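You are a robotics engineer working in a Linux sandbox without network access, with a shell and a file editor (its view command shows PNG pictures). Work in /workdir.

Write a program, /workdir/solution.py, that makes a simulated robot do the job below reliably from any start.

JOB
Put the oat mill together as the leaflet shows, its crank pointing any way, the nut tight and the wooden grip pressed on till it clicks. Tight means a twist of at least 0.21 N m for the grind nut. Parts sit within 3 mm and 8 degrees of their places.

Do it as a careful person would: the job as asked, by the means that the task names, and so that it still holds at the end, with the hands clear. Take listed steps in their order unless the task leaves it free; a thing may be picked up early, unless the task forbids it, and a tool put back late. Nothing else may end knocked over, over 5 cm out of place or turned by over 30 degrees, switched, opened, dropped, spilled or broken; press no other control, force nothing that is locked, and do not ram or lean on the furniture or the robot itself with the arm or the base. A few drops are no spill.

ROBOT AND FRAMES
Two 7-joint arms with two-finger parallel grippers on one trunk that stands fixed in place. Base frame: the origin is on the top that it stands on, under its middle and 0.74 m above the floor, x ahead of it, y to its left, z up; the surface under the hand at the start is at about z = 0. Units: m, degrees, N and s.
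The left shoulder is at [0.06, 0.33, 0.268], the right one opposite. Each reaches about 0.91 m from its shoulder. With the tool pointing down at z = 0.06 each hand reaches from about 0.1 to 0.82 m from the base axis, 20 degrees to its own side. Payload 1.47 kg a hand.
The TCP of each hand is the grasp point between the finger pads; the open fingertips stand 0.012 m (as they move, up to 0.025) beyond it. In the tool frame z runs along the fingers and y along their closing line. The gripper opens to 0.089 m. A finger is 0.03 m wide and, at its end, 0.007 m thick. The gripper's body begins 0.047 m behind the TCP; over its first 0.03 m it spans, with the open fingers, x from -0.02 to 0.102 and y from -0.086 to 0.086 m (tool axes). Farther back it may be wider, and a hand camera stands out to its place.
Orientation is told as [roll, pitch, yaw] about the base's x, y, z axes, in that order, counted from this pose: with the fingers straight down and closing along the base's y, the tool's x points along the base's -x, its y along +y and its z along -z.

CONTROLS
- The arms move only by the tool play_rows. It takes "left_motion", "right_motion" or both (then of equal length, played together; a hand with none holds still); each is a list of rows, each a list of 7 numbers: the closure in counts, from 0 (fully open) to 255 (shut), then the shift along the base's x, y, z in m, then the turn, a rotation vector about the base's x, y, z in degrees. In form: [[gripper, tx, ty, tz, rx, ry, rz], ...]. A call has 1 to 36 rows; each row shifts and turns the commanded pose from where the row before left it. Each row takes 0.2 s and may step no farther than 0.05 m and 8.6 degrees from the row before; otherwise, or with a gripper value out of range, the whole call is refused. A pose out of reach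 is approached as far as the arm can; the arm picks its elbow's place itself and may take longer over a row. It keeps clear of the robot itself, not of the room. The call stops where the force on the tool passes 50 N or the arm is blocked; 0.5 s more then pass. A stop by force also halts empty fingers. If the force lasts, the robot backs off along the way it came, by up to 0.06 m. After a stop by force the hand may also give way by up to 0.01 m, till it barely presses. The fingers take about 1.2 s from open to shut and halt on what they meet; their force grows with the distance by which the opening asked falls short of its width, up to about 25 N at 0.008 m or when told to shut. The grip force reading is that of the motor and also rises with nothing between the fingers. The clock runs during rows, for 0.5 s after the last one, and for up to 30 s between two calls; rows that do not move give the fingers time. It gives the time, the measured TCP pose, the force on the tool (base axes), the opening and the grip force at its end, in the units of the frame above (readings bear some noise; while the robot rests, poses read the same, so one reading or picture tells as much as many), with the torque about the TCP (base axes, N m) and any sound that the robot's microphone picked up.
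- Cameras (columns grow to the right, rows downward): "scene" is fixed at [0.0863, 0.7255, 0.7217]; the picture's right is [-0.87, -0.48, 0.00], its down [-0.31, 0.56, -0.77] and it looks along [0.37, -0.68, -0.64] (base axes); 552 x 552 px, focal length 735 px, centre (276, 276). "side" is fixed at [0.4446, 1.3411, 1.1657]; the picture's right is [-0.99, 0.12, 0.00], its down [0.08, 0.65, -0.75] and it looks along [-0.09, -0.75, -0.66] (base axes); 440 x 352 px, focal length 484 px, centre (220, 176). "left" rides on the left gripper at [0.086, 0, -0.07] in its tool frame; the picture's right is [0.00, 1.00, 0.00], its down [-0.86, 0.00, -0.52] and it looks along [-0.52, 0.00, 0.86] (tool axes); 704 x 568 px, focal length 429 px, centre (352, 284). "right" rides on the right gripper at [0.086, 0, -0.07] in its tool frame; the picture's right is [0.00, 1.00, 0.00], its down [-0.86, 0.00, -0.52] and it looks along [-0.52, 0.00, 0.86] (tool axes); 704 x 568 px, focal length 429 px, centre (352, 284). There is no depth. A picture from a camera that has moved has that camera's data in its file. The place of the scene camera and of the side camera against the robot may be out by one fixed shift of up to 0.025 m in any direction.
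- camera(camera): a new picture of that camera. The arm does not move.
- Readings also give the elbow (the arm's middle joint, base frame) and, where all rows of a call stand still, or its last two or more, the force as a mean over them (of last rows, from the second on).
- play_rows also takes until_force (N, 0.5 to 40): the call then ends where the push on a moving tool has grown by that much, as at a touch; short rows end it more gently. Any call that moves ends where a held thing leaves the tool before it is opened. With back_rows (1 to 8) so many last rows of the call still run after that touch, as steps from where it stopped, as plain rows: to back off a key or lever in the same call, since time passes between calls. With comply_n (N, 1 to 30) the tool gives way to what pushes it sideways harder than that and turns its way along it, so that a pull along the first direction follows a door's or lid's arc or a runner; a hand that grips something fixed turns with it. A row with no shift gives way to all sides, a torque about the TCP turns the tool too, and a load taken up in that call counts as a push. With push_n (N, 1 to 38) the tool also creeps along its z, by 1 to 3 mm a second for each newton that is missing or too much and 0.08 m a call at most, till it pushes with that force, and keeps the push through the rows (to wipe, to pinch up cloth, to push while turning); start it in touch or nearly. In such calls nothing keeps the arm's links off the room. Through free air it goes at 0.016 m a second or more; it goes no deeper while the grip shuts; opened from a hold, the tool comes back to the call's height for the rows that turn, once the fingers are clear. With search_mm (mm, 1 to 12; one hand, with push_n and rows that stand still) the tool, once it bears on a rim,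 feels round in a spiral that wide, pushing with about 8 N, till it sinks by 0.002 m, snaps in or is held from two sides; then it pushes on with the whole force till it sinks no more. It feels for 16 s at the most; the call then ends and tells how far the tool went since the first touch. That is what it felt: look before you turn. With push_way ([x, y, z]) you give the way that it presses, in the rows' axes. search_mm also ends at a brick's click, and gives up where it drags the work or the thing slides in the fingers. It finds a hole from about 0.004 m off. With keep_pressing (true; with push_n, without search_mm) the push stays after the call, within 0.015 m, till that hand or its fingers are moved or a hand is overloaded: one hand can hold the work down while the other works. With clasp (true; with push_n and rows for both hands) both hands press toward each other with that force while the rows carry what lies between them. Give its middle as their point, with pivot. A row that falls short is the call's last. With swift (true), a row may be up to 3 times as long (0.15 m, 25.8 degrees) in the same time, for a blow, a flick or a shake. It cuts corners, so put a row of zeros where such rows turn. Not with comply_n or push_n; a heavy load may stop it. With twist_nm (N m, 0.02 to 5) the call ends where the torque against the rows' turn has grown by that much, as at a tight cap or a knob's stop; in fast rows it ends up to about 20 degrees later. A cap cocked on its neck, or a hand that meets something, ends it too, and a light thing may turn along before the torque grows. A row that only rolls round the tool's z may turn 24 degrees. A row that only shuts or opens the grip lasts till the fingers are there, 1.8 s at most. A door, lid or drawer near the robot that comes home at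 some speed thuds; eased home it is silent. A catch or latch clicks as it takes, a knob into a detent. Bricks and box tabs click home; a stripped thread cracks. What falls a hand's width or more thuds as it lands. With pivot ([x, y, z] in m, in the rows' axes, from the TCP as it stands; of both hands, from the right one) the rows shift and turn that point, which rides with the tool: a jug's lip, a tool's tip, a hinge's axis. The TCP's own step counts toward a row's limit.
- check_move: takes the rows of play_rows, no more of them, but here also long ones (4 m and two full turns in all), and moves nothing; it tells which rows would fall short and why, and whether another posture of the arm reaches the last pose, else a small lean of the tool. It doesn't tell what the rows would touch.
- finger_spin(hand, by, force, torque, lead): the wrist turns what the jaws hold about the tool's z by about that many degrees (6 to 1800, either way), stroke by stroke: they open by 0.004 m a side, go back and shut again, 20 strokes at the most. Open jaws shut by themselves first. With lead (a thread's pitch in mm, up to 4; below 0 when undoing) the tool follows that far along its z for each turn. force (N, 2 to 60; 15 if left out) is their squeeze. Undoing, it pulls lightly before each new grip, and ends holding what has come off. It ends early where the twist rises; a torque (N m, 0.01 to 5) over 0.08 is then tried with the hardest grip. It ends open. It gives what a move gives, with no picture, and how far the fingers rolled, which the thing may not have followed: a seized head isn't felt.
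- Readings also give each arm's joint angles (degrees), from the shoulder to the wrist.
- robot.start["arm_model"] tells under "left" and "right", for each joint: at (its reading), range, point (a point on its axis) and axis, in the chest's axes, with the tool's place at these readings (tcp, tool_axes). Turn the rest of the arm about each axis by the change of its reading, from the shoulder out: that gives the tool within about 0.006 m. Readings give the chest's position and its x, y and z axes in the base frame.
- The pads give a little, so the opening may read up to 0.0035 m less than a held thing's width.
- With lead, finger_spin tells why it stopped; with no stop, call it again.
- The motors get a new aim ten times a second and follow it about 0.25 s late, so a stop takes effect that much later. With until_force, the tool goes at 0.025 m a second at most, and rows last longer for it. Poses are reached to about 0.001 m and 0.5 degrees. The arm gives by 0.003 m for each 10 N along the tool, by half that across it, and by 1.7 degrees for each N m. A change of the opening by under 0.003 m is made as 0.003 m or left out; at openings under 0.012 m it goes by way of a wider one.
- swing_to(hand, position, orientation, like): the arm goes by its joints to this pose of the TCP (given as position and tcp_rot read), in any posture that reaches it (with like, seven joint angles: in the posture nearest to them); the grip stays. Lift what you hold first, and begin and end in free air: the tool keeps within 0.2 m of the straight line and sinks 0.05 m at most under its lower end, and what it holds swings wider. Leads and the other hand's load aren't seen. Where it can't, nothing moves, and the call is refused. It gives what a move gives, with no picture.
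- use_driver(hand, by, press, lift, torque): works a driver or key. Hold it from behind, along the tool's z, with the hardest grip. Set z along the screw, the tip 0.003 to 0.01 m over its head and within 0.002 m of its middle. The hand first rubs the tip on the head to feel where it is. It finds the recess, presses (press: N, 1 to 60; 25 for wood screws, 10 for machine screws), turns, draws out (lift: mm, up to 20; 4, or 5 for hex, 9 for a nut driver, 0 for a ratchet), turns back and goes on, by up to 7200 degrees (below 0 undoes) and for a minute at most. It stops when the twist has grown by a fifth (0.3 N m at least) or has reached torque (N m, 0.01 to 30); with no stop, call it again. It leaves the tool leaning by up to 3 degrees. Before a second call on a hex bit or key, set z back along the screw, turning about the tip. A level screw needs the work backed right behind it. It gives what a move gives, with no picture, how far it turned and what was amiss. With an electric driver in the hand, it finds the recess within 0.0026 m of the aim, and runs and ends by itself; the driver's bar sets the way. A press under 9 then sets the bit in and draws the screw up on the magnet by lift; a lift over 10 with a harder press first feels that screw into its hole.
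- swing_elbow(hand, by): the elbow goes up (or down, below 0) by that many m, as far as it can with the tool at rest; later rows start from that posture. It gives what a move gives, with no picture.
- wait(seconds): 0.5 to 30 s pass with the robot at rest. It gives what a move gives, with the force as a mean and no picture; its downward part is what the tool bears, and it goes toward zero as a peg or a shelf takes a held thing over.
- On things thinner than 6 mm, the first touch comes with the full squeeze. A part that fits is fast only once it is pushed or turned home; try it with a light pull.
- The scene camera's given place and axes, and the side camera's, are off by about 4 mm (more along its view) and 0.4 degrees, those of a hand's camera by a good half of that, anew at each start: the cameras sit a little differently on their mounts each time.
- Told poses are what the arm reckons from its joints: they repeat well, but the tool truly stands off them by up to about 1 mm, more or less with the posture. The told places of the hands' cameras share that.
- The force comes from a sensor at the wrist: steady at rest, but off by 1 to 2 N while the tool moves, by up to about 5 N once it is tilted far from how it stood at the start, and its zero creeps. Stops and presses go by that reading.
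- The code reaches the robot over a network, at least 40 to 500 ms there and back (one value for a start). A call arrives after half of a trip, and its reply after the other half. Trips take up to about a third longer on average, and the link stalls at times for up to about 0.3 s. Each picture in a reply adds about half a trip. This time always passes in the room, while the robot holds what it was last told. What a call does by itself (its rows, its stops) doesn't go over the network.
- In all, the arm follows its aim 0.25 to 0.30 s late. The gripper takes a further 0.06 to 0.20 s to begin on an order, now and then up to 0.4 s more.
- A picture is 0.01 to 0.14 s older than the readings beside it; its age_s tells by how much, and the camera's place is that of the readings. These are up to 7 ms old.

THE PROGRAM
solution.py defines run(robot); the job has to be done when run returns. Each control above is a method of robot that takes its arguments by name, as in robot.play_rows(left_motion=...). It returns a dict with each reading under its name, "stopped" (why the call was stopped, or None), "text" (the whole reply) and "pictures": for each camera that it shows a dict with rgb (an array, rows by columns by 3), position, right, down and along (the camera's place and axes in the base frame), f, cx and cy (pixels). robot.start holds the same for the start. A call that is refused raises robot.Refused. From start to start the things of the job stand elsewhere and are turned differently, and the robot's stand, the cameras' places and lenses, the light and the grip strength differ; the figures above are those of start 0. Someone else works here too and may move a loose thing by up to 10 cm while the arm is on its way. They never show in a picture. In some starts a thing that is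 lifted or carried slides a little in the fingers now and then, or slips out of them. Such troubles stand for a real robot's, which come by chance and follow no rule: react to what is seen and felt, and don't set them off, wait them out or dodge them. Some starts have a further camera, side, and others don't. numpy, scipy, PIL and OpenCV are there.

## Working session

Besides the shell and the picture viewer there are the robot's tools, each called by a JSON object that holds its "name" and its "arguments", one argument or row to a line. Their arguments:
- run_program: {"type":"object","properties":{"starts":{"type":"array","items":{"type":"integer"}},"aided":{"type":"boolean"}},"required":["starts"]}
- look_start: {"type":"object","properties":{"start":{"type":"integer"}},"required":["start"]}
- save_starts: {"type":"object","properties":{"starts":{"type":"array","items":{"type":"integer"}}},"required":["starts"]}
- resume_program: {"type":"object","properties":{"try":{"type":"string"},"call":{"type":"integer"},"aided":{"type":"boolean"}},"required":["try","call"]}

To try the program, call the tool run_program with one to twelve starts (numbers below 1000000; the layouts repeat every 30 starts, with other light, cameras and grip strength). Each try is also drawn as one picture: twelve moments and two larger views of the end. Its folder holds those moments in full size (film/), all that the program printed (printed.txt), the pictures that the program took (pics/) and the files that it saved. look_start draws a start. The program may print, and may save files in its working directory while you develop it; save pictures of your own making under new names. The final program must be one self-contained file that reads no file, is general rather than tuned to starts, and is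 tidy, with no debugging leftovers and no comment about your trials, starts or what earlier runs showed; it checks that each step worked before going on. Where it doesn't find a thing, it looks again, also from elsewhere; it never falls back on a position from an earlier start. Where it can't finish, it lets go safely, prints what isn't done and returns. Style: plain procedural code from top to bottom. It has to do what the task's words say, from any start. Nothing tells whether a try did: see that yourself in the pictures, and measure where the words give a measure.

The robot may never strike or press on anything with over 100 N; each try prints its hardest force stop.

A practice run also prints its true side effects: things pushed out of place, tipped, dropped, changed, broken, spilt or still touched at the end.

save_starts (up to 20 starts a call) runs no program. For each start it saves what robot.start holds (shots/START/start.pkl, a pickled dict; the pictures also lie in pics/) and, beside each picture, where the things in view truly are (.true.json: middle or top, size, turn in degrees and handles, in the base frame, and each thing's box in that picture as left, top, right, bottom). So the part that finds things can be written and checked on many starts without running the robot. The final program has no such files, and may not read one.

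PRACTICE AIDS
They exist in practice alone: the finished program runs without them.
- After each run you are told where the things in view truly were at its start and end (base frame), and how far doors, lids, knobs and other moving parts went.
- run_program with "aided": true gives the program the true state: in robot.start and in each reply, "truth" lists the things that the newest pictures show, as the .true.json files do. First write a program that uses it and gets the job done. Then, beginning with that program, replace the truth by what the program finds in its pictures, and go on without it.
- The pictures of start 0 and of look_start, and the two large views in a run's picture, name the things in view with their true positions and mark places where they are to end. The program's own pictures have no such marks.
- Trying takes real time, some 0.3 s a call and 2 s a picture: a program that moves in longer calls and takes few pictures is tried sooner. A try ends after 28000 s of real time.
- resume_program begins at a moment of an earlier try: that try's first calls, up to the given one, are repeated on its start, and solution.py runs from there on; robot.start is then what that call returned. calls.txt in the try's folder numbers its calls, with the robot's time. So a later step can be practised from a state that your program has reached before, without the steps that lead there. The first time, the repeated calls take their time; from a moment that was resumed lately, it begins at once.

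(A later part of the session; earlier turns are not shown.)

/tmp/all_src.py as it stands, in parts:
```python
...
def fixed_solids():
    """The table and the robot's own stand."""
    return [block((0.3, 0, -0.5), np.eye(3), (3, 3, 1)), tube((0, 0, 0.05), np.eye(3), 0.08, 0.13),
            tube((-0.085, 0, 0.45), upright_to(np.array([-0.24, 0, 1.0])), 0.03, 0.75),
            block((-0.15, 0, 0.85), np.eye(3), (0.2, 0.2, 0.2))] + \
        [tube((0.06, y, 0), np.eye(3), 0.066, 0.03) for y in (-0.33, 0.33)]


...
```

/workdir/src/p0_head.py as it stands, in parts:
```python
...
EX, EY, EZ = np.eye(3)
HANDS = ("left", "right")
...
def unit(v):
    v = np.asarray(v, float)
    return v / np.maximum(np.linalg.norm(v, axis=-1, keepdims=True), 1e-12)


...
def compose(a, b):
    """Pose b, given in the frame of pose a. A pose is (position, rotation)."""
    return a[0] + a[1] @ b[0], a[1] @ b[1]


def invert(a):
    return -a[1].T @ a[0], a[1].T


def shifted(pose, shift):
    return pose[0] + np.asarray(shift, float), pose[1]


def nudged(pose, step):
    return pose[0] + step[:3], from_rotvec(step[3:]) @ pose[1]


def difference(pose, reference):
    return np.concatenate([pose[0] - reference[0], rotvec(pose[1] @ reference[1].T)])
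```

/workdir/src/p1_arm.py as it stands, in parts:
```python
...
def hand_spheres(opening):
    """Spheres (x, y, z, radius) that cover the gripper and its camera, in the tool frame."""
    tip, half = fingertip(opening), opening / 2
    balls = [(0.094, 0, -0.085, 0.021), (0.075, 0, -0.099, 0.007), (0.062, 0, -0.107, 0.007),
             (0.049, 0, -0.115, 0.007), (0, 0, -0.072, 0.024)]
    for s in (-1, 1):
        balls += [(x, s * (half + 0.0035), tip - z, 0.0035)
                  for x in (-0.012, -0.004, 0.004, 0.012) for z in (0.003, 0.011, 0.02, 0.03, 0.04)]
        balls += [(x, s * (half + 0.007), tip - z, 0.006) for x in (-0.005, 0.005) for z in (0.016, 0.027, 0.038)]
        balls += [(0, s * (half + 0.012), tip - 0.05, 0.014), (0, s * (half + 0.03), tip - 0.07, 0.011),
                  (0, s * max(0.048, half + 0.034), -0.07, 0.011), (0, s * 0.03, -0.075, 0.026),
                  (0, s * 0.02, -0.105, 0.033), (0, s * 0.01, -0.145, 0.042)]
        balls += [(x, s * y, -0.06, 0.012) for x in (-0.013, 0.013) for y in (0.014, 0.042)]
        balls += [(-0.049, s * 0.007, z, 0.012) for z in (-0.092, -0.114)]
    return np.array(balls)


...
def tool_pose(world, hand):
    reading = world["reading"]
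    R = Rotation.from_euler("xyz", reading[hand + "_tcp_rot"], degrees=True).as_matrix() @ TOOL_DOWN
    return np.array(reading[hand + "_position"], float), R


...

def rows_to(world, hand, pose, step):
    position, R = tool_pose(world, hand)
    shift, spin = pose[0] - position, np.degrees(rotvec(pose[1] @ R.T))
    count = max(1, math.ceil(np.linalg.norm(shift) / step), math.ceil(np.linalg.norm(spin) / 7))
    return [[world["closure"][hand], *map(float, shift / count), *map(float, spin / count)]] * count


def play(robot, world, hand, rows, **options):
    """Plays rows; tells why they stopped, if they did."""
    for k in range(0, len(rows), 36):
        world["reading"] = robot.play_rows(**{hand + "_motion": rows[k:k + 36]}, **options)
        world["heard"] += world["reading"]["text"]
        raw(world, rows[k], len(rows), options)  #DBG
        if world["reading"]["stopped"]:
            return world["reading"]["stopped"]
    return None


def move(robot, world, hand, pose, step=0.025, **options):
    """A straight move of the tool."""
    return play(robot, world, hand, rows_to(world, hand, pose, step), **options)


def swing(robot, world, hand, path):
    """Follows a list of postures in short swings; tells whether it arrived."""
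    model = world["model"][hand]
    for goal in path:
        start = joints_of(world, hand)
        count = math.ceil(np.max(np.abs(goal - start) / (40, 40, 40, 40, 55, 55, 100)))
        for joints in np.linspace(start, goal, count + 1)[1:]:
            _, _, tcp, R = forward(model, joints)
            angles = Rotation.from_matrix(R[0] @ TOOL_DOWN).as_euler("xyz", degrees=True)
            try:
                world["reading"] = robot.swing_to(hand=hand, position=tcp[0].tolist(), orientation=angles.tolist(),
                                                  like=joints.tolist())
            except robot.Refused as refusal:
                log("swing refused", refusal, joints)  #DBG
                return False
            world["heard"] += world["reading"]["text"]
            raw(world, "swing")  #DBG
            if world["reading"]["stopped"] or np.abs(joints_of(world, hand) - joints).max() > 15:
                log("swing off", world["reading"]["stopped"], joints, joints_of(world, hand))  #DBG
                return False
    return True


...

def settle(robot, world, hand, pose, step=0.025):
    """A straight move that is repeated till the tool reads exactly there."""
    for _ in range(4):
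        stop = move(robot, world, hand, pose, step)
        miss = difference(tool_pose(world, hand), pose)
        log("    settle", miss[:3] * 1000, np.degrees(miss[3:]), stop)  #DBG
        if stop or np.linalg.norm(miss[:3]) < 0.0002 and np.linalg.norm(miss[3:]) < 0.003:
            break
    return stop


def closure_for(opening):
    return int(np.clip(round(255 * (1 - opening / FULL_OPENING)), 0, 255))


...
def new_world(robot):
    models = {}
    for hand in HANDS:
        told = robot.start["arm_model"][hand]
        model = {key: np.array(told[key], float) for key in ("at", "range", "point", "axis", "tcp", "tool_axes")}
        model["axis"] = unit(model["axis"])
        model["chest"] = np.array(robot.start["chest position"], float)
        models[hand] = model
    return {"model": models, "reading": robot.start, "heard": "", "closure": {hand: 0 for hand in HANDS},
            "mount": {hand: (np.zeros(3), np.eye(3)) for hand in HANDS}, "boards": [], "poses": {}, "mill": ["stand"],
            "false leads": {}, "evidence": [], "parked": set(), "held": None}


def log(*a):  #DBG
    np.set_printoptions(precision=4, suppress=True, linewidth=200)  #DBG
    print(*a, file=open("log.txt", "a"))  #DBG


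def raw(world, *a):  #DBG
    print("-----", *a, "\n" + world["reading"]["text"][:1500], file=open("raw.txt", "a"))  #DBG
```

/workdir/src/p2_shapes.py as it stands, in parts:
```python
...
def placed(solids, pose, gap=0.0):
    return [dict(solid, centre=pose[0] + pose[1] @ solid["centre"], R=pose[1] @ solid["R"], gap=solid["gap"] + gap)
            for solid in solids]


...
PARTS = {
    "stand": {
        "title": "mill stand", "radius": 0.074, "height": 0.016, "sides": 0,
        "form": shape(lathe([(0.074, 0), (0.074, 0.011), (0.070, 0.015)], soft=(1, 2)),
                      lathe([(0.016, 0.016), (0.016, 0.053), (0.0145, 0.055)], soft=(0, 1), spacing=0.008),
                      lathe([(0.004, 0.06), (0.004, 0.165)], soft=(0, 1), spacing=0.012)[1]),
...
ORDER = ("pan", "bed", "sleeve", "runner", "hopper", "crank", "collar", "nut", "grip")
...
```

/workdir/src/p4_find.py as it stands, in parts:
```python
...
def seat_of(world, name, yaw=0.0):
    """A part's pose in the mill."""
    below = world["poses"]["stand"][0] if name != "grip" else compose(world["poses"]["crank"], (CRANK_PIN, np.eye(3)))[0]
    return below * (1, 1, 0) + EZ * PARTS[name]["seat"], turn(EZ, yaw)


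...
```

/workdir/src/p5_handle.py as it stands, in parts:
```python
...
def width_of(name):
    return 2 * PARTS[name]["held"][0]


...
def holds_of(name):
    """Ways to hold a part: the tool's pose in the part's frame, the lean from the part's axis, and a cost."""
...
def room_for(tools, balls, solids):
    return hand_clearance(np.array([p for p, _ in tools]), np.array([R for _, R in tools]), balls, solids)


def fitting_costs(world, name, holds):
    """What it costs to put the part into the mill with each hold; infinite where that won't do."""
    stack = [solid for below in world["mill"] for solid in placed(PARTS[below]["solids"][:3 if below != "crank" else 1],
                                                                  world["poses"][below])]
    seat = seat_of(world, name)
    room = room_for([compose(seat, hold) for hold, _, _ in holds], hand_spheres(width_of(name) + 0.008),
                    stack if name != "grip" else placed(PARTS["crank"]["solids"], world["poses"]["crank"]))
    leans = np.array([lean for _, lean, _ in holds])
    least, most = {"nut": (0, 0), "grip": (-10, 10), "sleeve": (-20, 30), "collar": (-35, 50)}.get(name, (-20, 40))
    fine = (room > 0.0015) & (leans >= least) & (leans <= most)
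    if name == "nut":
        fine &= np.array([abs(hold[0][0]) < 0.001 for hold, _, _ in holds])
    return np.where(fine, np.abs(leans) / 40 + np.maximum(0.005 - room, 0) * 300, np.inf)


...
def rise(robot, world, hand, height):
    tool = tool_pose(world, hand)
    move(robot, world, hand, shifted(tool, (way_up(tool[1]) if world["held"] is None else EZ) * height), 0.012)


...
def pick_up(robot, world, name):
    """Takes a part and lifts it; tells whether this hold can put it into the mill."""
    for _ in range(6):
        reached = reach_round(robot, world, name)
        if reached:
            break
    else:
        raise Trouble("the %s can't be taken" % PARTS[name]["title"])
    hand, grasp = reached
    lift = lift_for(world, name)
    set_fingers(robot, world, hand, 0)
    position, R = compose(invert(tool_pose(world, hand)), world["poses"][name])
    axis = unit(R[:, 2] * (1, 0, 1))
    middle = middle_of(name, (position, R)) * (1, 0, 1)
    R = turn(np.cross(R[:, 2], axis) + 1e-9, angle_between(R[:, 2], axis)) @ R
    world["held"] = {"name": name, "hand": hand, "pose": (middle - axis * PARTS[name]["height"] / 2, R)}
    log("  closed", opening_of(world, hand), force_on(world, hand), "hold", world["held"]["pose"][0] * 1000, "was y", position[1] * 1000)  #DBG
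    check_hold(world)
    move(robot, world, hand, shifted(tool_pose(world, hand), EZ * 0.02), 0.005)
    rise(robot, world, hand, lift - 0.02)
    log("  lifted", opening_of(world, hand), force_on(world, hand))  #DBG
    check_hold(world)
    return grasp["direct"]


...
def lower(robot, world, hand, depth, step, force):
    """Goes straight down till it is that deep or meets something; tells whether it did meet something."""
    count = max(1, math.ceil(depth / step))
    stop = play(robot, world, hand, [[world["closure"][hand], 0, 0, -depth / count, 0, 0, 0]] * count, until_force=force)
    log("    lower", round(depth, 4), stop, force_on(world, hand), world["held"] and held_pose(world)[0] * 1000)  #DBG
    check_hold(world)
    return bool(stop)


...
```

```bash
cd /workdir && cat runs/010_start7/log.txt
```

```text
zero moved [0. 0. 0.] miss [0. 0. 0.] [-0.1, -0.1, 0.0] [0. 0. 0. 0. 0. 0. 0.]
zero moved [0. 0. 0.] miss [0. 0. 0.] [-0.1, -0.1, 0.0] [0. 0. 0. 0. 0. 0. 0.]
zero moved [0. 0. 0.] miss [0. 0. 0.] [-0.1, -0.1, 0.0] [0. 0. 0. 0. 0. 0. 0.]
down moved [   0.1 -100.4  -39.9] miss [ 0.1 -0.4  0.1] [0.0, -0.1, 0.0] [ 4.1 13.9  3.5 -3.8  6.  -8.9  5.5]
zero moved [0.  0.5 0. ] miss [0.1 0.1 0.1] [-0.1, -0.1, 0.0] [ 0.  -0.1  0.   0.1  0.  -0.1  0. ]
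zero moved [0. 0. 0.] miss [0.1 0.1 0.1] [-0.1, -0.1, 0.0] [0. 0. 0. 0. 0. 0. 0.]
zero moved [0. 0. 0.] miss [0.1 0.1 0.1] [-0.1, -0.1, 0.0] [0. 0. 0. 0. 0. 0. 0.]
zero5 moved [0. 0. 0.] miss [0.1 0.1 0.1] [-0.1, -0.1, 0.0] [0. 0. 0. 0. 0. 0. 0.]
x+.2 moved [0. 0. 0.] miss [-0.1  0.1  0.1] [-0.1, -0.1, 0.0] [0. 0. 0. 0. 0. 0. 0.]
x+.2 moved [0. 0. 0.] miss [-0.3  0.1  0.1] [-0.1, -0.1, 0.0] [0. 0. 0. 0. 0. 0. 0.]
x+.2 moved [0.6 0.5 0.1] miss [0.1 0.6 0.2] [-0.1, -0.1, 0.0] [-0.1  0.1 -0.1 -0.1  0.   0.  -0.1]
x+.2 moved [ 0.3 -0.6 -0.1] miss [ 0.2 -0.   0.1] [-0.1, -0.1, 0.0] [ 0.   0.2  0.  -0.1  0.   0.   0. ]
x+.2 moved [-0.1  0.3  0. ] miss [-0.1  0.3  0.1] [-0.1, -0.1, 0.0] [ 0.  -0.1  0.   0.   0.   0.   0. ]
x+.2 moved [0. 0. 0.] miss [-0.3  0.3  0.1] [-0.1, -0.1, 0.0] [0. 0. 0. 0. 0. 0. 0.]
x+.2 moved [0. 0. 0.] miss [-0.5  0.3  0.1] [-0.1, -0.1, 0.0] [0. 0. 0. 0. 0. 0. 0.]
x+.2 moved [1.  0.7 0. ] miss [0.3 1.  0.1] [-0.1, -0.1, 0.0] [ 0.   0.1 -0.1  0.   0.   0.  -0.2]
x-.2 moved [-0.1 -0.1  0. ] miss [0.4 0.9 0.1] [-0.1, -0.1, 0.0] [0.  0.  0.1 0.  0.  0.  0. ]
x-.2 moved [-1.  -0.9  0. ] miss [-0.4 -0.   0.1] [-0.1, -0.1, 0.0] [ 0.  -0.1  0.1  0.1  0.   0.   0.2]
x-.2 moved [0.1 0.1 0. ] miss [-0.1  0.1  0.1] [-0.1, -0.1, 0.0] [ 0.   0.  -0.1 -0.1  0.   0.   0. ]
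x-.2 moved [0. 0. 0.] miss [0.1 0.1 0.1] [-0.1, -0.1, 0.0] [0. 0. 0. 0. 0. 0. 0.]
x-.2 moved [0. 0. 0.] miss [0.3 0.1 0.1] [-0.1, -0.1, 0.0] [ 0.   0.   0.   0.   0.   0.  -0.1]
x-.2 moved [0. 0. 0.] miss [0.5 0.1 0.1] [-0.1, -0.1, 0.0] [0. 0. 0. 0. 0. 0. 0.]
x-.2 moved [0. 0. 0.] miss [0.7 0.1 0.1] [-0.1, -0.1, 0.0] [0. 0. 0. 0. 0. 0. 0.]
x-.2 moved [-0.9 -0.4 -0.4] miss [ 0.  -0.3 -0.3] [-0.1, -0.1, 0.0] [ 0.1 -0.1  0.2  0.1  0.   0.   0.2]
y+.2 moved [0.1 0.1 0. ] miss [ 0.1 -0.4 -0.3] [-0.1, -0.1, 0.0] [-0.1  0.  -0.1  0.   0.   0.   0. ]
y+.2 moved [0. 0. 0.] miss [ 0.1 -0.6 -0.3] [-0.1, -0.1, 0.0] [0. 0. 0. 0. 0. 0. 0.]
y+.2 moved [-0.5  0.9  0.1] miss [-0.4  0.1 -0.2] [-0.1, -0.1, 0.0] [ 0.  -0.2  0.1  0.2 -0.1  0.   0. ]
y+.2 moved [ 0.  -0.1  0. ] miss [-0.4 -0.2 -0.2] [-0.1, -0.1, 0.0] [0. 0. 0. 0. 0. 0. 0.]
y+.2 moved [0.9 0.5 0. ] miss [ 0.5  0.1 -0.2] [-0.1, -0.1, 0.0] [ 0.   0.1 -0.1 -0.1  0.1  0.  -0.2]
y+.2 moved [-0.1  0.   0. ] miss [ 0.4 -0.1 -0.2] [-0.1, -0.1, 0.0] [0.  0.  0.  0.  0.  0.  0.1]
y-.2 moved [0. 0. 0.] miss [ 0.4  0.1 -0.2] [-0.1, -0.1, 0.0] [0. 0. 0. 0. 0. 0. 0.]
y-.2 moved [0. 0. 0.] miss [ 0.4  0.3 -0.2] [-0.1, -0.1, 0.0] [0. 0. 0. 0. 0. 0. 0.]
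y-.2 moved [0. 0. 0.] miss [ 0.4  0.5 -0.2] [-0.1, -0.1, 0.0] [0. 0. 0. 0. 0. 0. 0.]
y-.2 moved [0. 0. 0.] miss [ 0.4  0.7 -0.2] [-0.1, -0.1, 0.0] [0. 0. 0. 0. 0. 0. 0.]
y-.2 moved [-0.6 -1.5  0.1] miss [-0.2 -0.6 -0.1] [-0.1, -0.1, 0.0] [ 0.   0.1  0.1 -0.1  0.   0.   0.1]
y-.2 moved [0.1 0.1 0.1] miss [-0.1 -0.3  0. ] [-0.1, -0.1, 0.0] [0. 0. 0. 0. 0. 0. 0.]
z-1 moved [ 0.   0.  -1.2] miss [-0.1 -0.3 -0.2] [-0.1, -0.1, 0.0] [ 0.   0.1  0.   0.2  0.  -0.2  0. ]
z-1 moved [ 0.1 -0.1 -1. ] miss [ 0.  -0.4 -0.2] [-0.1, -0.1, 0.0] [ 0.   0.   0.   0.1  0.  -0.2  0. ]
z-1 moved [-0.1  0.1 -1. ] miss [-0.1 -0.3 -0.2] [-0.1, -0.1, 0.0] [ 0.   0.   0.   0.2  0.  -0.1  0. ]
z-1 moved [ 0.   0.1 -1.3] miss [-0.1 -0.2 -0.5] [-0.1, -0.1, 0.0] [ 0.   0.   0.   0.2  0.  -0.2  0. ]
z-1 moved [ 0.  -0.2 -0.6] miss [-0.1 -0.4 -0.1] [-0.1, -0.1, 0.0] [ 0.   0.   0.   0.1  0.  -0.2  0. ]
z-1 moved [ 0.   0.  -0.3] miss [-0.1 -0.4  0.6] [-0.1, -0.1, 0.0] [-0.1  0.   0.   0.   0.   0.   0. ]
up5 moved [ 0.1 -0.1  4.3] miss [ 0.  -0.5 -0.1] [-0.1, -0.1, 0.0] [ 0.  -0.1  0.  -0.6  0.   0.6  0. ]
down5 moved [-0.1  0.4 -4.9] miss [-0.1 -0.1  0. ] [0.0, -0.1, 0.0] [ 0.   0.1  0.   0.7  0.  -0.7  0. ]
up5 moved [ 0.1 -0.2  5.3] miss [ 0.  -0.3  0.3] [-0.1, -0.1, 0.0] [-0.1 -0.1  0.1 -0.7  0.   0.8  0. ]
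down5 moved [-0.2  0.1 -5. ] miss [-0.2 -0.2  0.3] [0.0, -0.1, 0.0] [ 0.   0.2  0.   0.7  0.1 -0.7 -0.1]
up5 moved [ 0.  -0.1  5. ] miss [-0.2 -0.3  0.3] [-0.1, -0.1, 0.0] [-0.1 -0.2  0.1 -0.7  0.   0.7  0. ]
down5 moved [ 0.2 -0.2 -5.3] miss [ 0.  -0.5  0. ] [0.0, -0.1, 0.0] [ 0.   0.2  0.   0.6  0.  -0.7  0. ]
up5 moved [0.  0.2 4.9] miss [ 0.  -0.3 -0.1] [-0.1, -0.1, 0.0] [ 0.  -0.2  0.1 -0.6  0.   0.7  0. ]
down5 uf moved [-0.2  0.3 -4.9] miss [-0.2 -0.   0. ] [-0.1, -0.1, 0.0] [-0.1  0.1  0.   0.7  0.  -0.8  0. ]
up5 moved [ 0.1 -0.5  5.2] miss [-0.1 -0.5  0.2] [-0.1, -0.1, 0.0] [ 0.   0.   0.1 -0.7  0.   0.8  0. ]
down5 uf moved [-0.2  0.8 -5.5] miss [-0.3  0.3 -0.3] [0.0, -0.1, 0.0] [-0.1  0.  -0.1  0.8  0.  -0.8 -0.1]
up5 moved [ 0.4 -0.3  6. ] miss [ 0.1 -0.   0.7] [-0.1, -0.2, 0.0] [-0.1 -0.1  0.2 -0.8  0.   0.8  0. ]
down5 uf moved [ 0.1 -0.1 -6. ] miss [ 0.2 -0.1 -0.3] [0.0, -0.1, 0.0] [ 0.   0.2 -0.1  0.7  0.1 -0.8  0. ]
x1 moved [0.9 0.4 0.1] miss [ 0.1  0.3 -0.2] [-0.1, -0.1, 0.0] [-0.1  0.1 -0.1  0.   0.   0.  -0.1]
x-1 moved [-1.1 -0.3 -0.1] miss [ 0.  -0.  -0.3] [-0.1, -0.1, 0.0] [ 0.1 -0.1  0.2  0.   0.   0.   0.1]
x1 moved [ 1.   0.5 -0.1] miss [ 0.   0.5 -0.4] [-0.1, -0.1, 0.0] [-0.1  0.1 -0.1  0.   0.   0.  -0.1]
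x-1 moved [-1.  -0.7  0.1] miss [ 0.  -0.2 -0.3] [-0.1, -0.1, 0.0] [ 0.  -0.1  0.1  0.   0.  -0.1  0.1]
x1 moved [1.3 0.7 0.1] miss [ 0.3  0.5 -0.2] [-0.1, -0.1, 0.0] [ 0.   0.1 -0.1  0.   0.   0.  -0.1]
x-1 moved [-1.2 -0.5 -0.3] miss [ 0.1 -0.  -0.5] [-0.1, -0.1, 0.0] [ 0.  -0.1  0.1  0.1  0.   0.   0.1]
```

```bash
cd /workdir && python3 - <<'E'
s=open('src/p1_arm.py').read()
a=s.index('def rows_to');b=s.index('def swing(')
s=s[:a]+'''def play(robot, world, hand, rows, **options):
    """Plays rows and keeps track of the pose that the arm is told to hold; tells why they stopped, if they did."""
    stop, aim = None, world["aim"][hand]
    while rows and not stop:
        reply = robot.play_rows(**{hand + "_motion": rows[:36]}, **options)
        take_reply(world, reply)
        raw(world, rows[0], len(rows), options)  #DBG
        start, stop, tool = aim[0], reply["stopped"], tool_pose(world, hand)
        for row in rows[:36]:
            aim = nudged(aim, np.array([*row[1:4], *np.radians(row[4:])]))
        if stop:
            way = unit(aim[0] - start)
            aim = start + way * (way @ (tool[0] - start)), aim[1]
        off = difference(aim, tool)
        if "push_n" in options or np.linalg.norm(off[:3]) > 0.003 or np.linalg.norm(off[3:]) > 0.02:
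            aim = tool
        world["aim"][hand], rows = aim, rows[36:]
    return stop


def take_reply(world, reply):
    world["reading"] = reply
    world["heard"] += reply["text"]


def move(robot, world, hand, pose, step=0.025, **options):
    """A straight move of the tool."""
    change = difference(pose, world["aim"][hand])
    shift, spin = change[:3], np.degrees(change[3:])
    count = max(1, math.ceil(np.linalg.norm(shift) / step), math.ceil(np.linalg.norm(spin) / 7))
    row = [world["closure"][hand], *map(float, shift / count), *map(float, spin / count)]
    stop = play(robot, world, hand, [row] * count, **options)
    log("    move miss", (difference(tool_pose(world, hand), pose) * (1000, 1000, 1000, 57, 57, 57)).round(1), stop and stop[:90])  #DBG
    return stop


'''+s[b:]
s=s.replace('''                world["reading"] = robot.swing_to(hand=hand, position=tcp[0].tolist(), orientation=angles.tolist(),
                                                  like=joints.tolist())
''','''                take_reply(world, robot.swing_to(hand=hand, position=tcp[0].tolist(), orientation=angles.tolist(),
                                                 like=joints.tolist()))
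''').replace('''            world["heard"] += world["reading"]["text"]
            raw(world, "swing")  #DBG
''','''            arrived = np.linalg.norm(tool_pose(world, hand)[0] - tcp[0]) < 0.002
            world["aim"][hand] = (tcp[0], R[0]) if arrived else tool_pose(world, hand)
            raw(world, "swing", (difference(tool_pose(world, hand), (tcp[0], R[0])) * 1000).round(1))  #DBG
''')
a=s.index('def settle');b=s.index('def closure_for')
s=s[:a]+s[b:]
s=s.replace('''    return {"model": models, "reading": robot.start''','''    world = {"model": models, "reading": robot.start''').replace('''            "mount": {hand: (np.zeros(3)''','''             "mount": {hand: (np.zeros(3)''').replace('''            "false leads": {}, "evidence": [], "parked": set(), "held": None}
''','''             "false leads": {}, "evidence": [], "parked": set(), "held": None}
    world["aim"] = {hand: tool_pose(world, hand) for hand in HANDS}
    return world
''')
s=s.replace('''        balls += [(-0.049, s * 0.007''','''        balls += [(s * (0.0165 + 0.0029 * k), 0, -0.053 - 0.009 * k, 0.006) for k in range(6)]
        balls += [(-0.049, s * 0.007''')
s=s.replace("(0.049, 0, -0.115, 0.007), (0, 0, -0.072, 0.024)]","(0.049, 0, -0.115, 0.007), (0, 0, -0.072, 0.022), (0, 0, -0.054, 0.007)]")
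open('src/p1_arm.py','w').write(s)
s=open('src/p5_handle.py').read()
s=s.replace("settle(robot","move(robot")
s=s.replace('''    tool = tool_pose(world, hand)
    move(robot, world, hand, shifted(tool, (way_up''','''    tool = world["aim"][hand]
    move(robot, world, hand, shifted(tool, (way_up''').replace("shifted(tool_pose(world, hand), EZ * 0.02)","shifted(world[\"aim\"][hand], EZ * 0.02)")
s=s.replace('''"collar": (-35, 50)}.get(name, (-20, 40))''','''"collar": (-35, 50)}.get(name, (-35, 40))''')
s=s.replace("return np.where(fine, np.abs(leans) / 40 +","return np.where(fine, np.maximum(leans / 40, -leans / 20) +")
s=s.replace("0, 0, -depth / count, 0","0, 0, -float(depth) / count, 0")
open('src/p5_handle.py','w').write(s)
s=open('src/p6_job.py').read()
s=s.replace("settle(robot","move(robot")
open('src/p6_job.py','w').write(s)
E
cat > t_hold.py <<'E'
exec(open('off.py').read())
import time
world={'poses':{'stand':(np.zeros(3),np.eye(3))},'mill':['stand']}
for n in ORDER:
    H=holds_of(n);c=fitting_costs(world,n,H);tot=c+np.array([h[2] for h in H])
    seat=seat_of(world,n)
    stack=[s for b in world['mill'] for s in placed(PARTS[b]['solids'][:3 if b!='crank' else 1],world['poses'][b])]
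    room=room_for([compose(seat,h[0]) for h in H],hand_spheres(width_of(n)+0.008),stack)
    ground=room_for([h[0] for h in H],hand_spheres(width_of(n)),fixed_solids()[:1])
    tot[ground<0.0012]=np.inf
    seen=set();print(n,len(H))
    for k in np.argsort(tot):
        if tot[k]<np.inf and H[k][1] not in seen:
            seen.add(H[k][1]);o=invert(H[k][0])[0]
            if len(seen)<8:print('   lean',H[k][1],'origin',(o*1000).round(1),'cost',round(tot[k],2),'room',round(room[k]*1000,1),'ground',round(ground[k]*1000,1))
    world['poses'][n]=seat;world['mill'].append(n)
E
python3 t_hold.py
```

```text
pan 1467
   lean -30 origin [ 1.5  0.  34.1] cost 2.75 room 4.6 ground 2.7
   lean 30 origin [-15.5   0.   36.1] cost 3.19 room 1.7 ground 11.5
bed 1467
   lean 25 origin [-3.8  0.  28.8] cost 1.7 room 6.2 ground 2.2
   lean 30 origin [-9.5  0.  26.6] cost 1.82 room 7.3 ground 2.2
   lean 35 origin [-10.2   0.   26.2] cost 1.95 room 13.6 ground 1.6
   lean 20 origin [ 1.9  0.  29.1] cost 1.97 room 4.4 ground 1.6
   lean 40 origin [-14.8   0.   24. ] cost 2.08 room 15.5 ground 2.4
   lean -25 origin [ 3.8  0.  28.8] cost 2.33 room 5.2 ground 2.2
   lean -30 origin [ 9.5  0.  26.6] cost 2.57 room 6.4 ground 2.2
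sleeve 1483
   lean 0 origin [ 0.   0.  68.5] cost 0.35 room 5.0 ground 43.0
   lean 5 origin [-4.7  0.  68.3] cost 0.48 room 5.3 ground 42.0
   lean 10 origin [-9.3  0.  67.7] cost 0.6 room 6.0 ground 41.0
   lean -5 origin [ 4.7  0.  68.3] cost 0.6 room 5.3 ground 42.0
   lean 15 origin [-13.8   0.   66.6] cost 0.73 room 7.1 ground 40.1
   lean -10 origin [ 9.3  0.  67.7] cost 0.85 room 6.0 ground 41.0
   lean 20 origin [-18.3   0.   65.2] cost 0.85 room 7.0 ground 39.3
runner 1467
   lean 25 origin [-4.6  0.  28.8] cost 1.41 room 5.4 ground 2.6
   lean 30 origin [-5.5  0.  28.3] cost 1.54 room 7.9 ground 1.7
   lean 35 origin [-11.3   0.   26.1] cost 1.72 room 7.2 ground 2.3
   lean 20 origin [ 5.2  0.  31. ] cost 1.78 room 8.1 ground 2.2
   lean 40 origin [-12.1   0.   25.5] cost 1.84 room 6.8 ground 1.9
   lean -25 origin [ 4.6  0.  28.8] cost 2.04 room 5.4 ground 2.6
   lean -20 origin [-5.2  0.  31. ] cost 2.28 room 8.1 ground 2.2
hopper 1451
   lean 0 origin [ 0.   0.  36.2] cost 0.57 room 8.2 ground 14.5
   lean 5 origin [-2.2  0.  36.1] cost 0.7 room 8.1 ground 13.5
   lean -5 origin [ 2.2  0.  36.1] cost 0.82 room 8.1 ground 13.5
   lean 10 origin [-4.3  0.  35.9] cost 0.82 room 9.0 ground 12.5
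   lean 15 origin [-6.5  0.  35.4] cost 0.95 room 10.3 ground 11.6
   lean 20 origin [-8.6  0.  34.7] cost 1.07 room 10.2 ground 10.8
   lean -10 origin [ 4.3  0.  35.9] cost 1.07 room 9.0 ground 12.5
crank 1467
   lean 0 origin [ 0.   0.  29.8] cost 0.96 room 5.4 ground 4.7
   lean 5 origin [-0.7  0.  29.7] cost 1.29 room 4.3 ground 3.7
   lean -5 origin [ 0.7  0.  29.7] cost 1.42 room 4.3 ground 3.7
   lean 10 origin [-1.4  0.  31.4] cost 1.44 room 5.0 ground 4.4
   lean -10 origin [ 1.4  0.  31.4] cost 1.69 room 5.0 ground 4.4
   lean 15 origin [-7.1  0.  31.3] cost 1.76 room 5.3 ground 4.6
   lean 20 origin [-7.7  0.  31.1] cost 2.0 room 4.6 ground 4.0
collar 1290
   lean 0 origin [ 0.   0.  26.6] cost 1.98 room 2.9 ground 1.2
   lean 5 origin [-0.4  0.  28.4] cost 2.2 room 4.1 ground 1.9
   lean -5 origin [ 0.4  0.  28.4] cost 2.33 room 4.1 ground 1.9
   lean 10 origin [-5.8  0.  28.3] cost 2.59 room 3.9 ground 1.8
   lean -10 origin [ 5.8  0.  28.3] cost 2.84 room 3.9 ground 1.8
   lean 15 origin [-10.2   0.   28.3] cost 2.96 room 3.6 ground 2.2
   lean 20 origin [-10.5   0.   28.1] cost 3.16 room 3.4 ground 1.9
nut 1435
   lean 0 origin [ 0.   0.  27.2] cost 0.8 room 8.9 ground 2.0
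grip 1467
   lean 0 origin [ 0.   0.  34.9] cost 0.5 room 31.8 ground 9.5
   lean 5 origin [-1.7  0.  34.8] cost 0.62 room 32.0 ground 8.5
   lean 10 origin [-3.5  0.  34.6] cost 0.75 room 32.4 ground 7.5
   lean -5 origin [ 1.7  0.  34.8] cost 0.75 room 31.7 ground 8.5
   lean -10 origin [ 3.5  0.  34.6] cost 1.0 room 31.7 ground 7.5
```

```bash
cd /workdir && cat mk.sh && ./mk.sh && wc -l src/*.py
```

```text
./build.sh p0_head.py p1_arm.py p2_shapes.py p3_vision.py p4_find.py p5_handle.py p6_job.py
   84 src/p0_head.py
  344 src/p1_arm.py
  178 src/p2_shapes.py
  186 src/p3_vision.py
  289 src/p4_find.py
  492 src/p5_handle.py
  154 src/p6_job.py
   55 src/x_close.py
   28 src/x_fine.py
   25 src/x_survey.py
 1835 total
```

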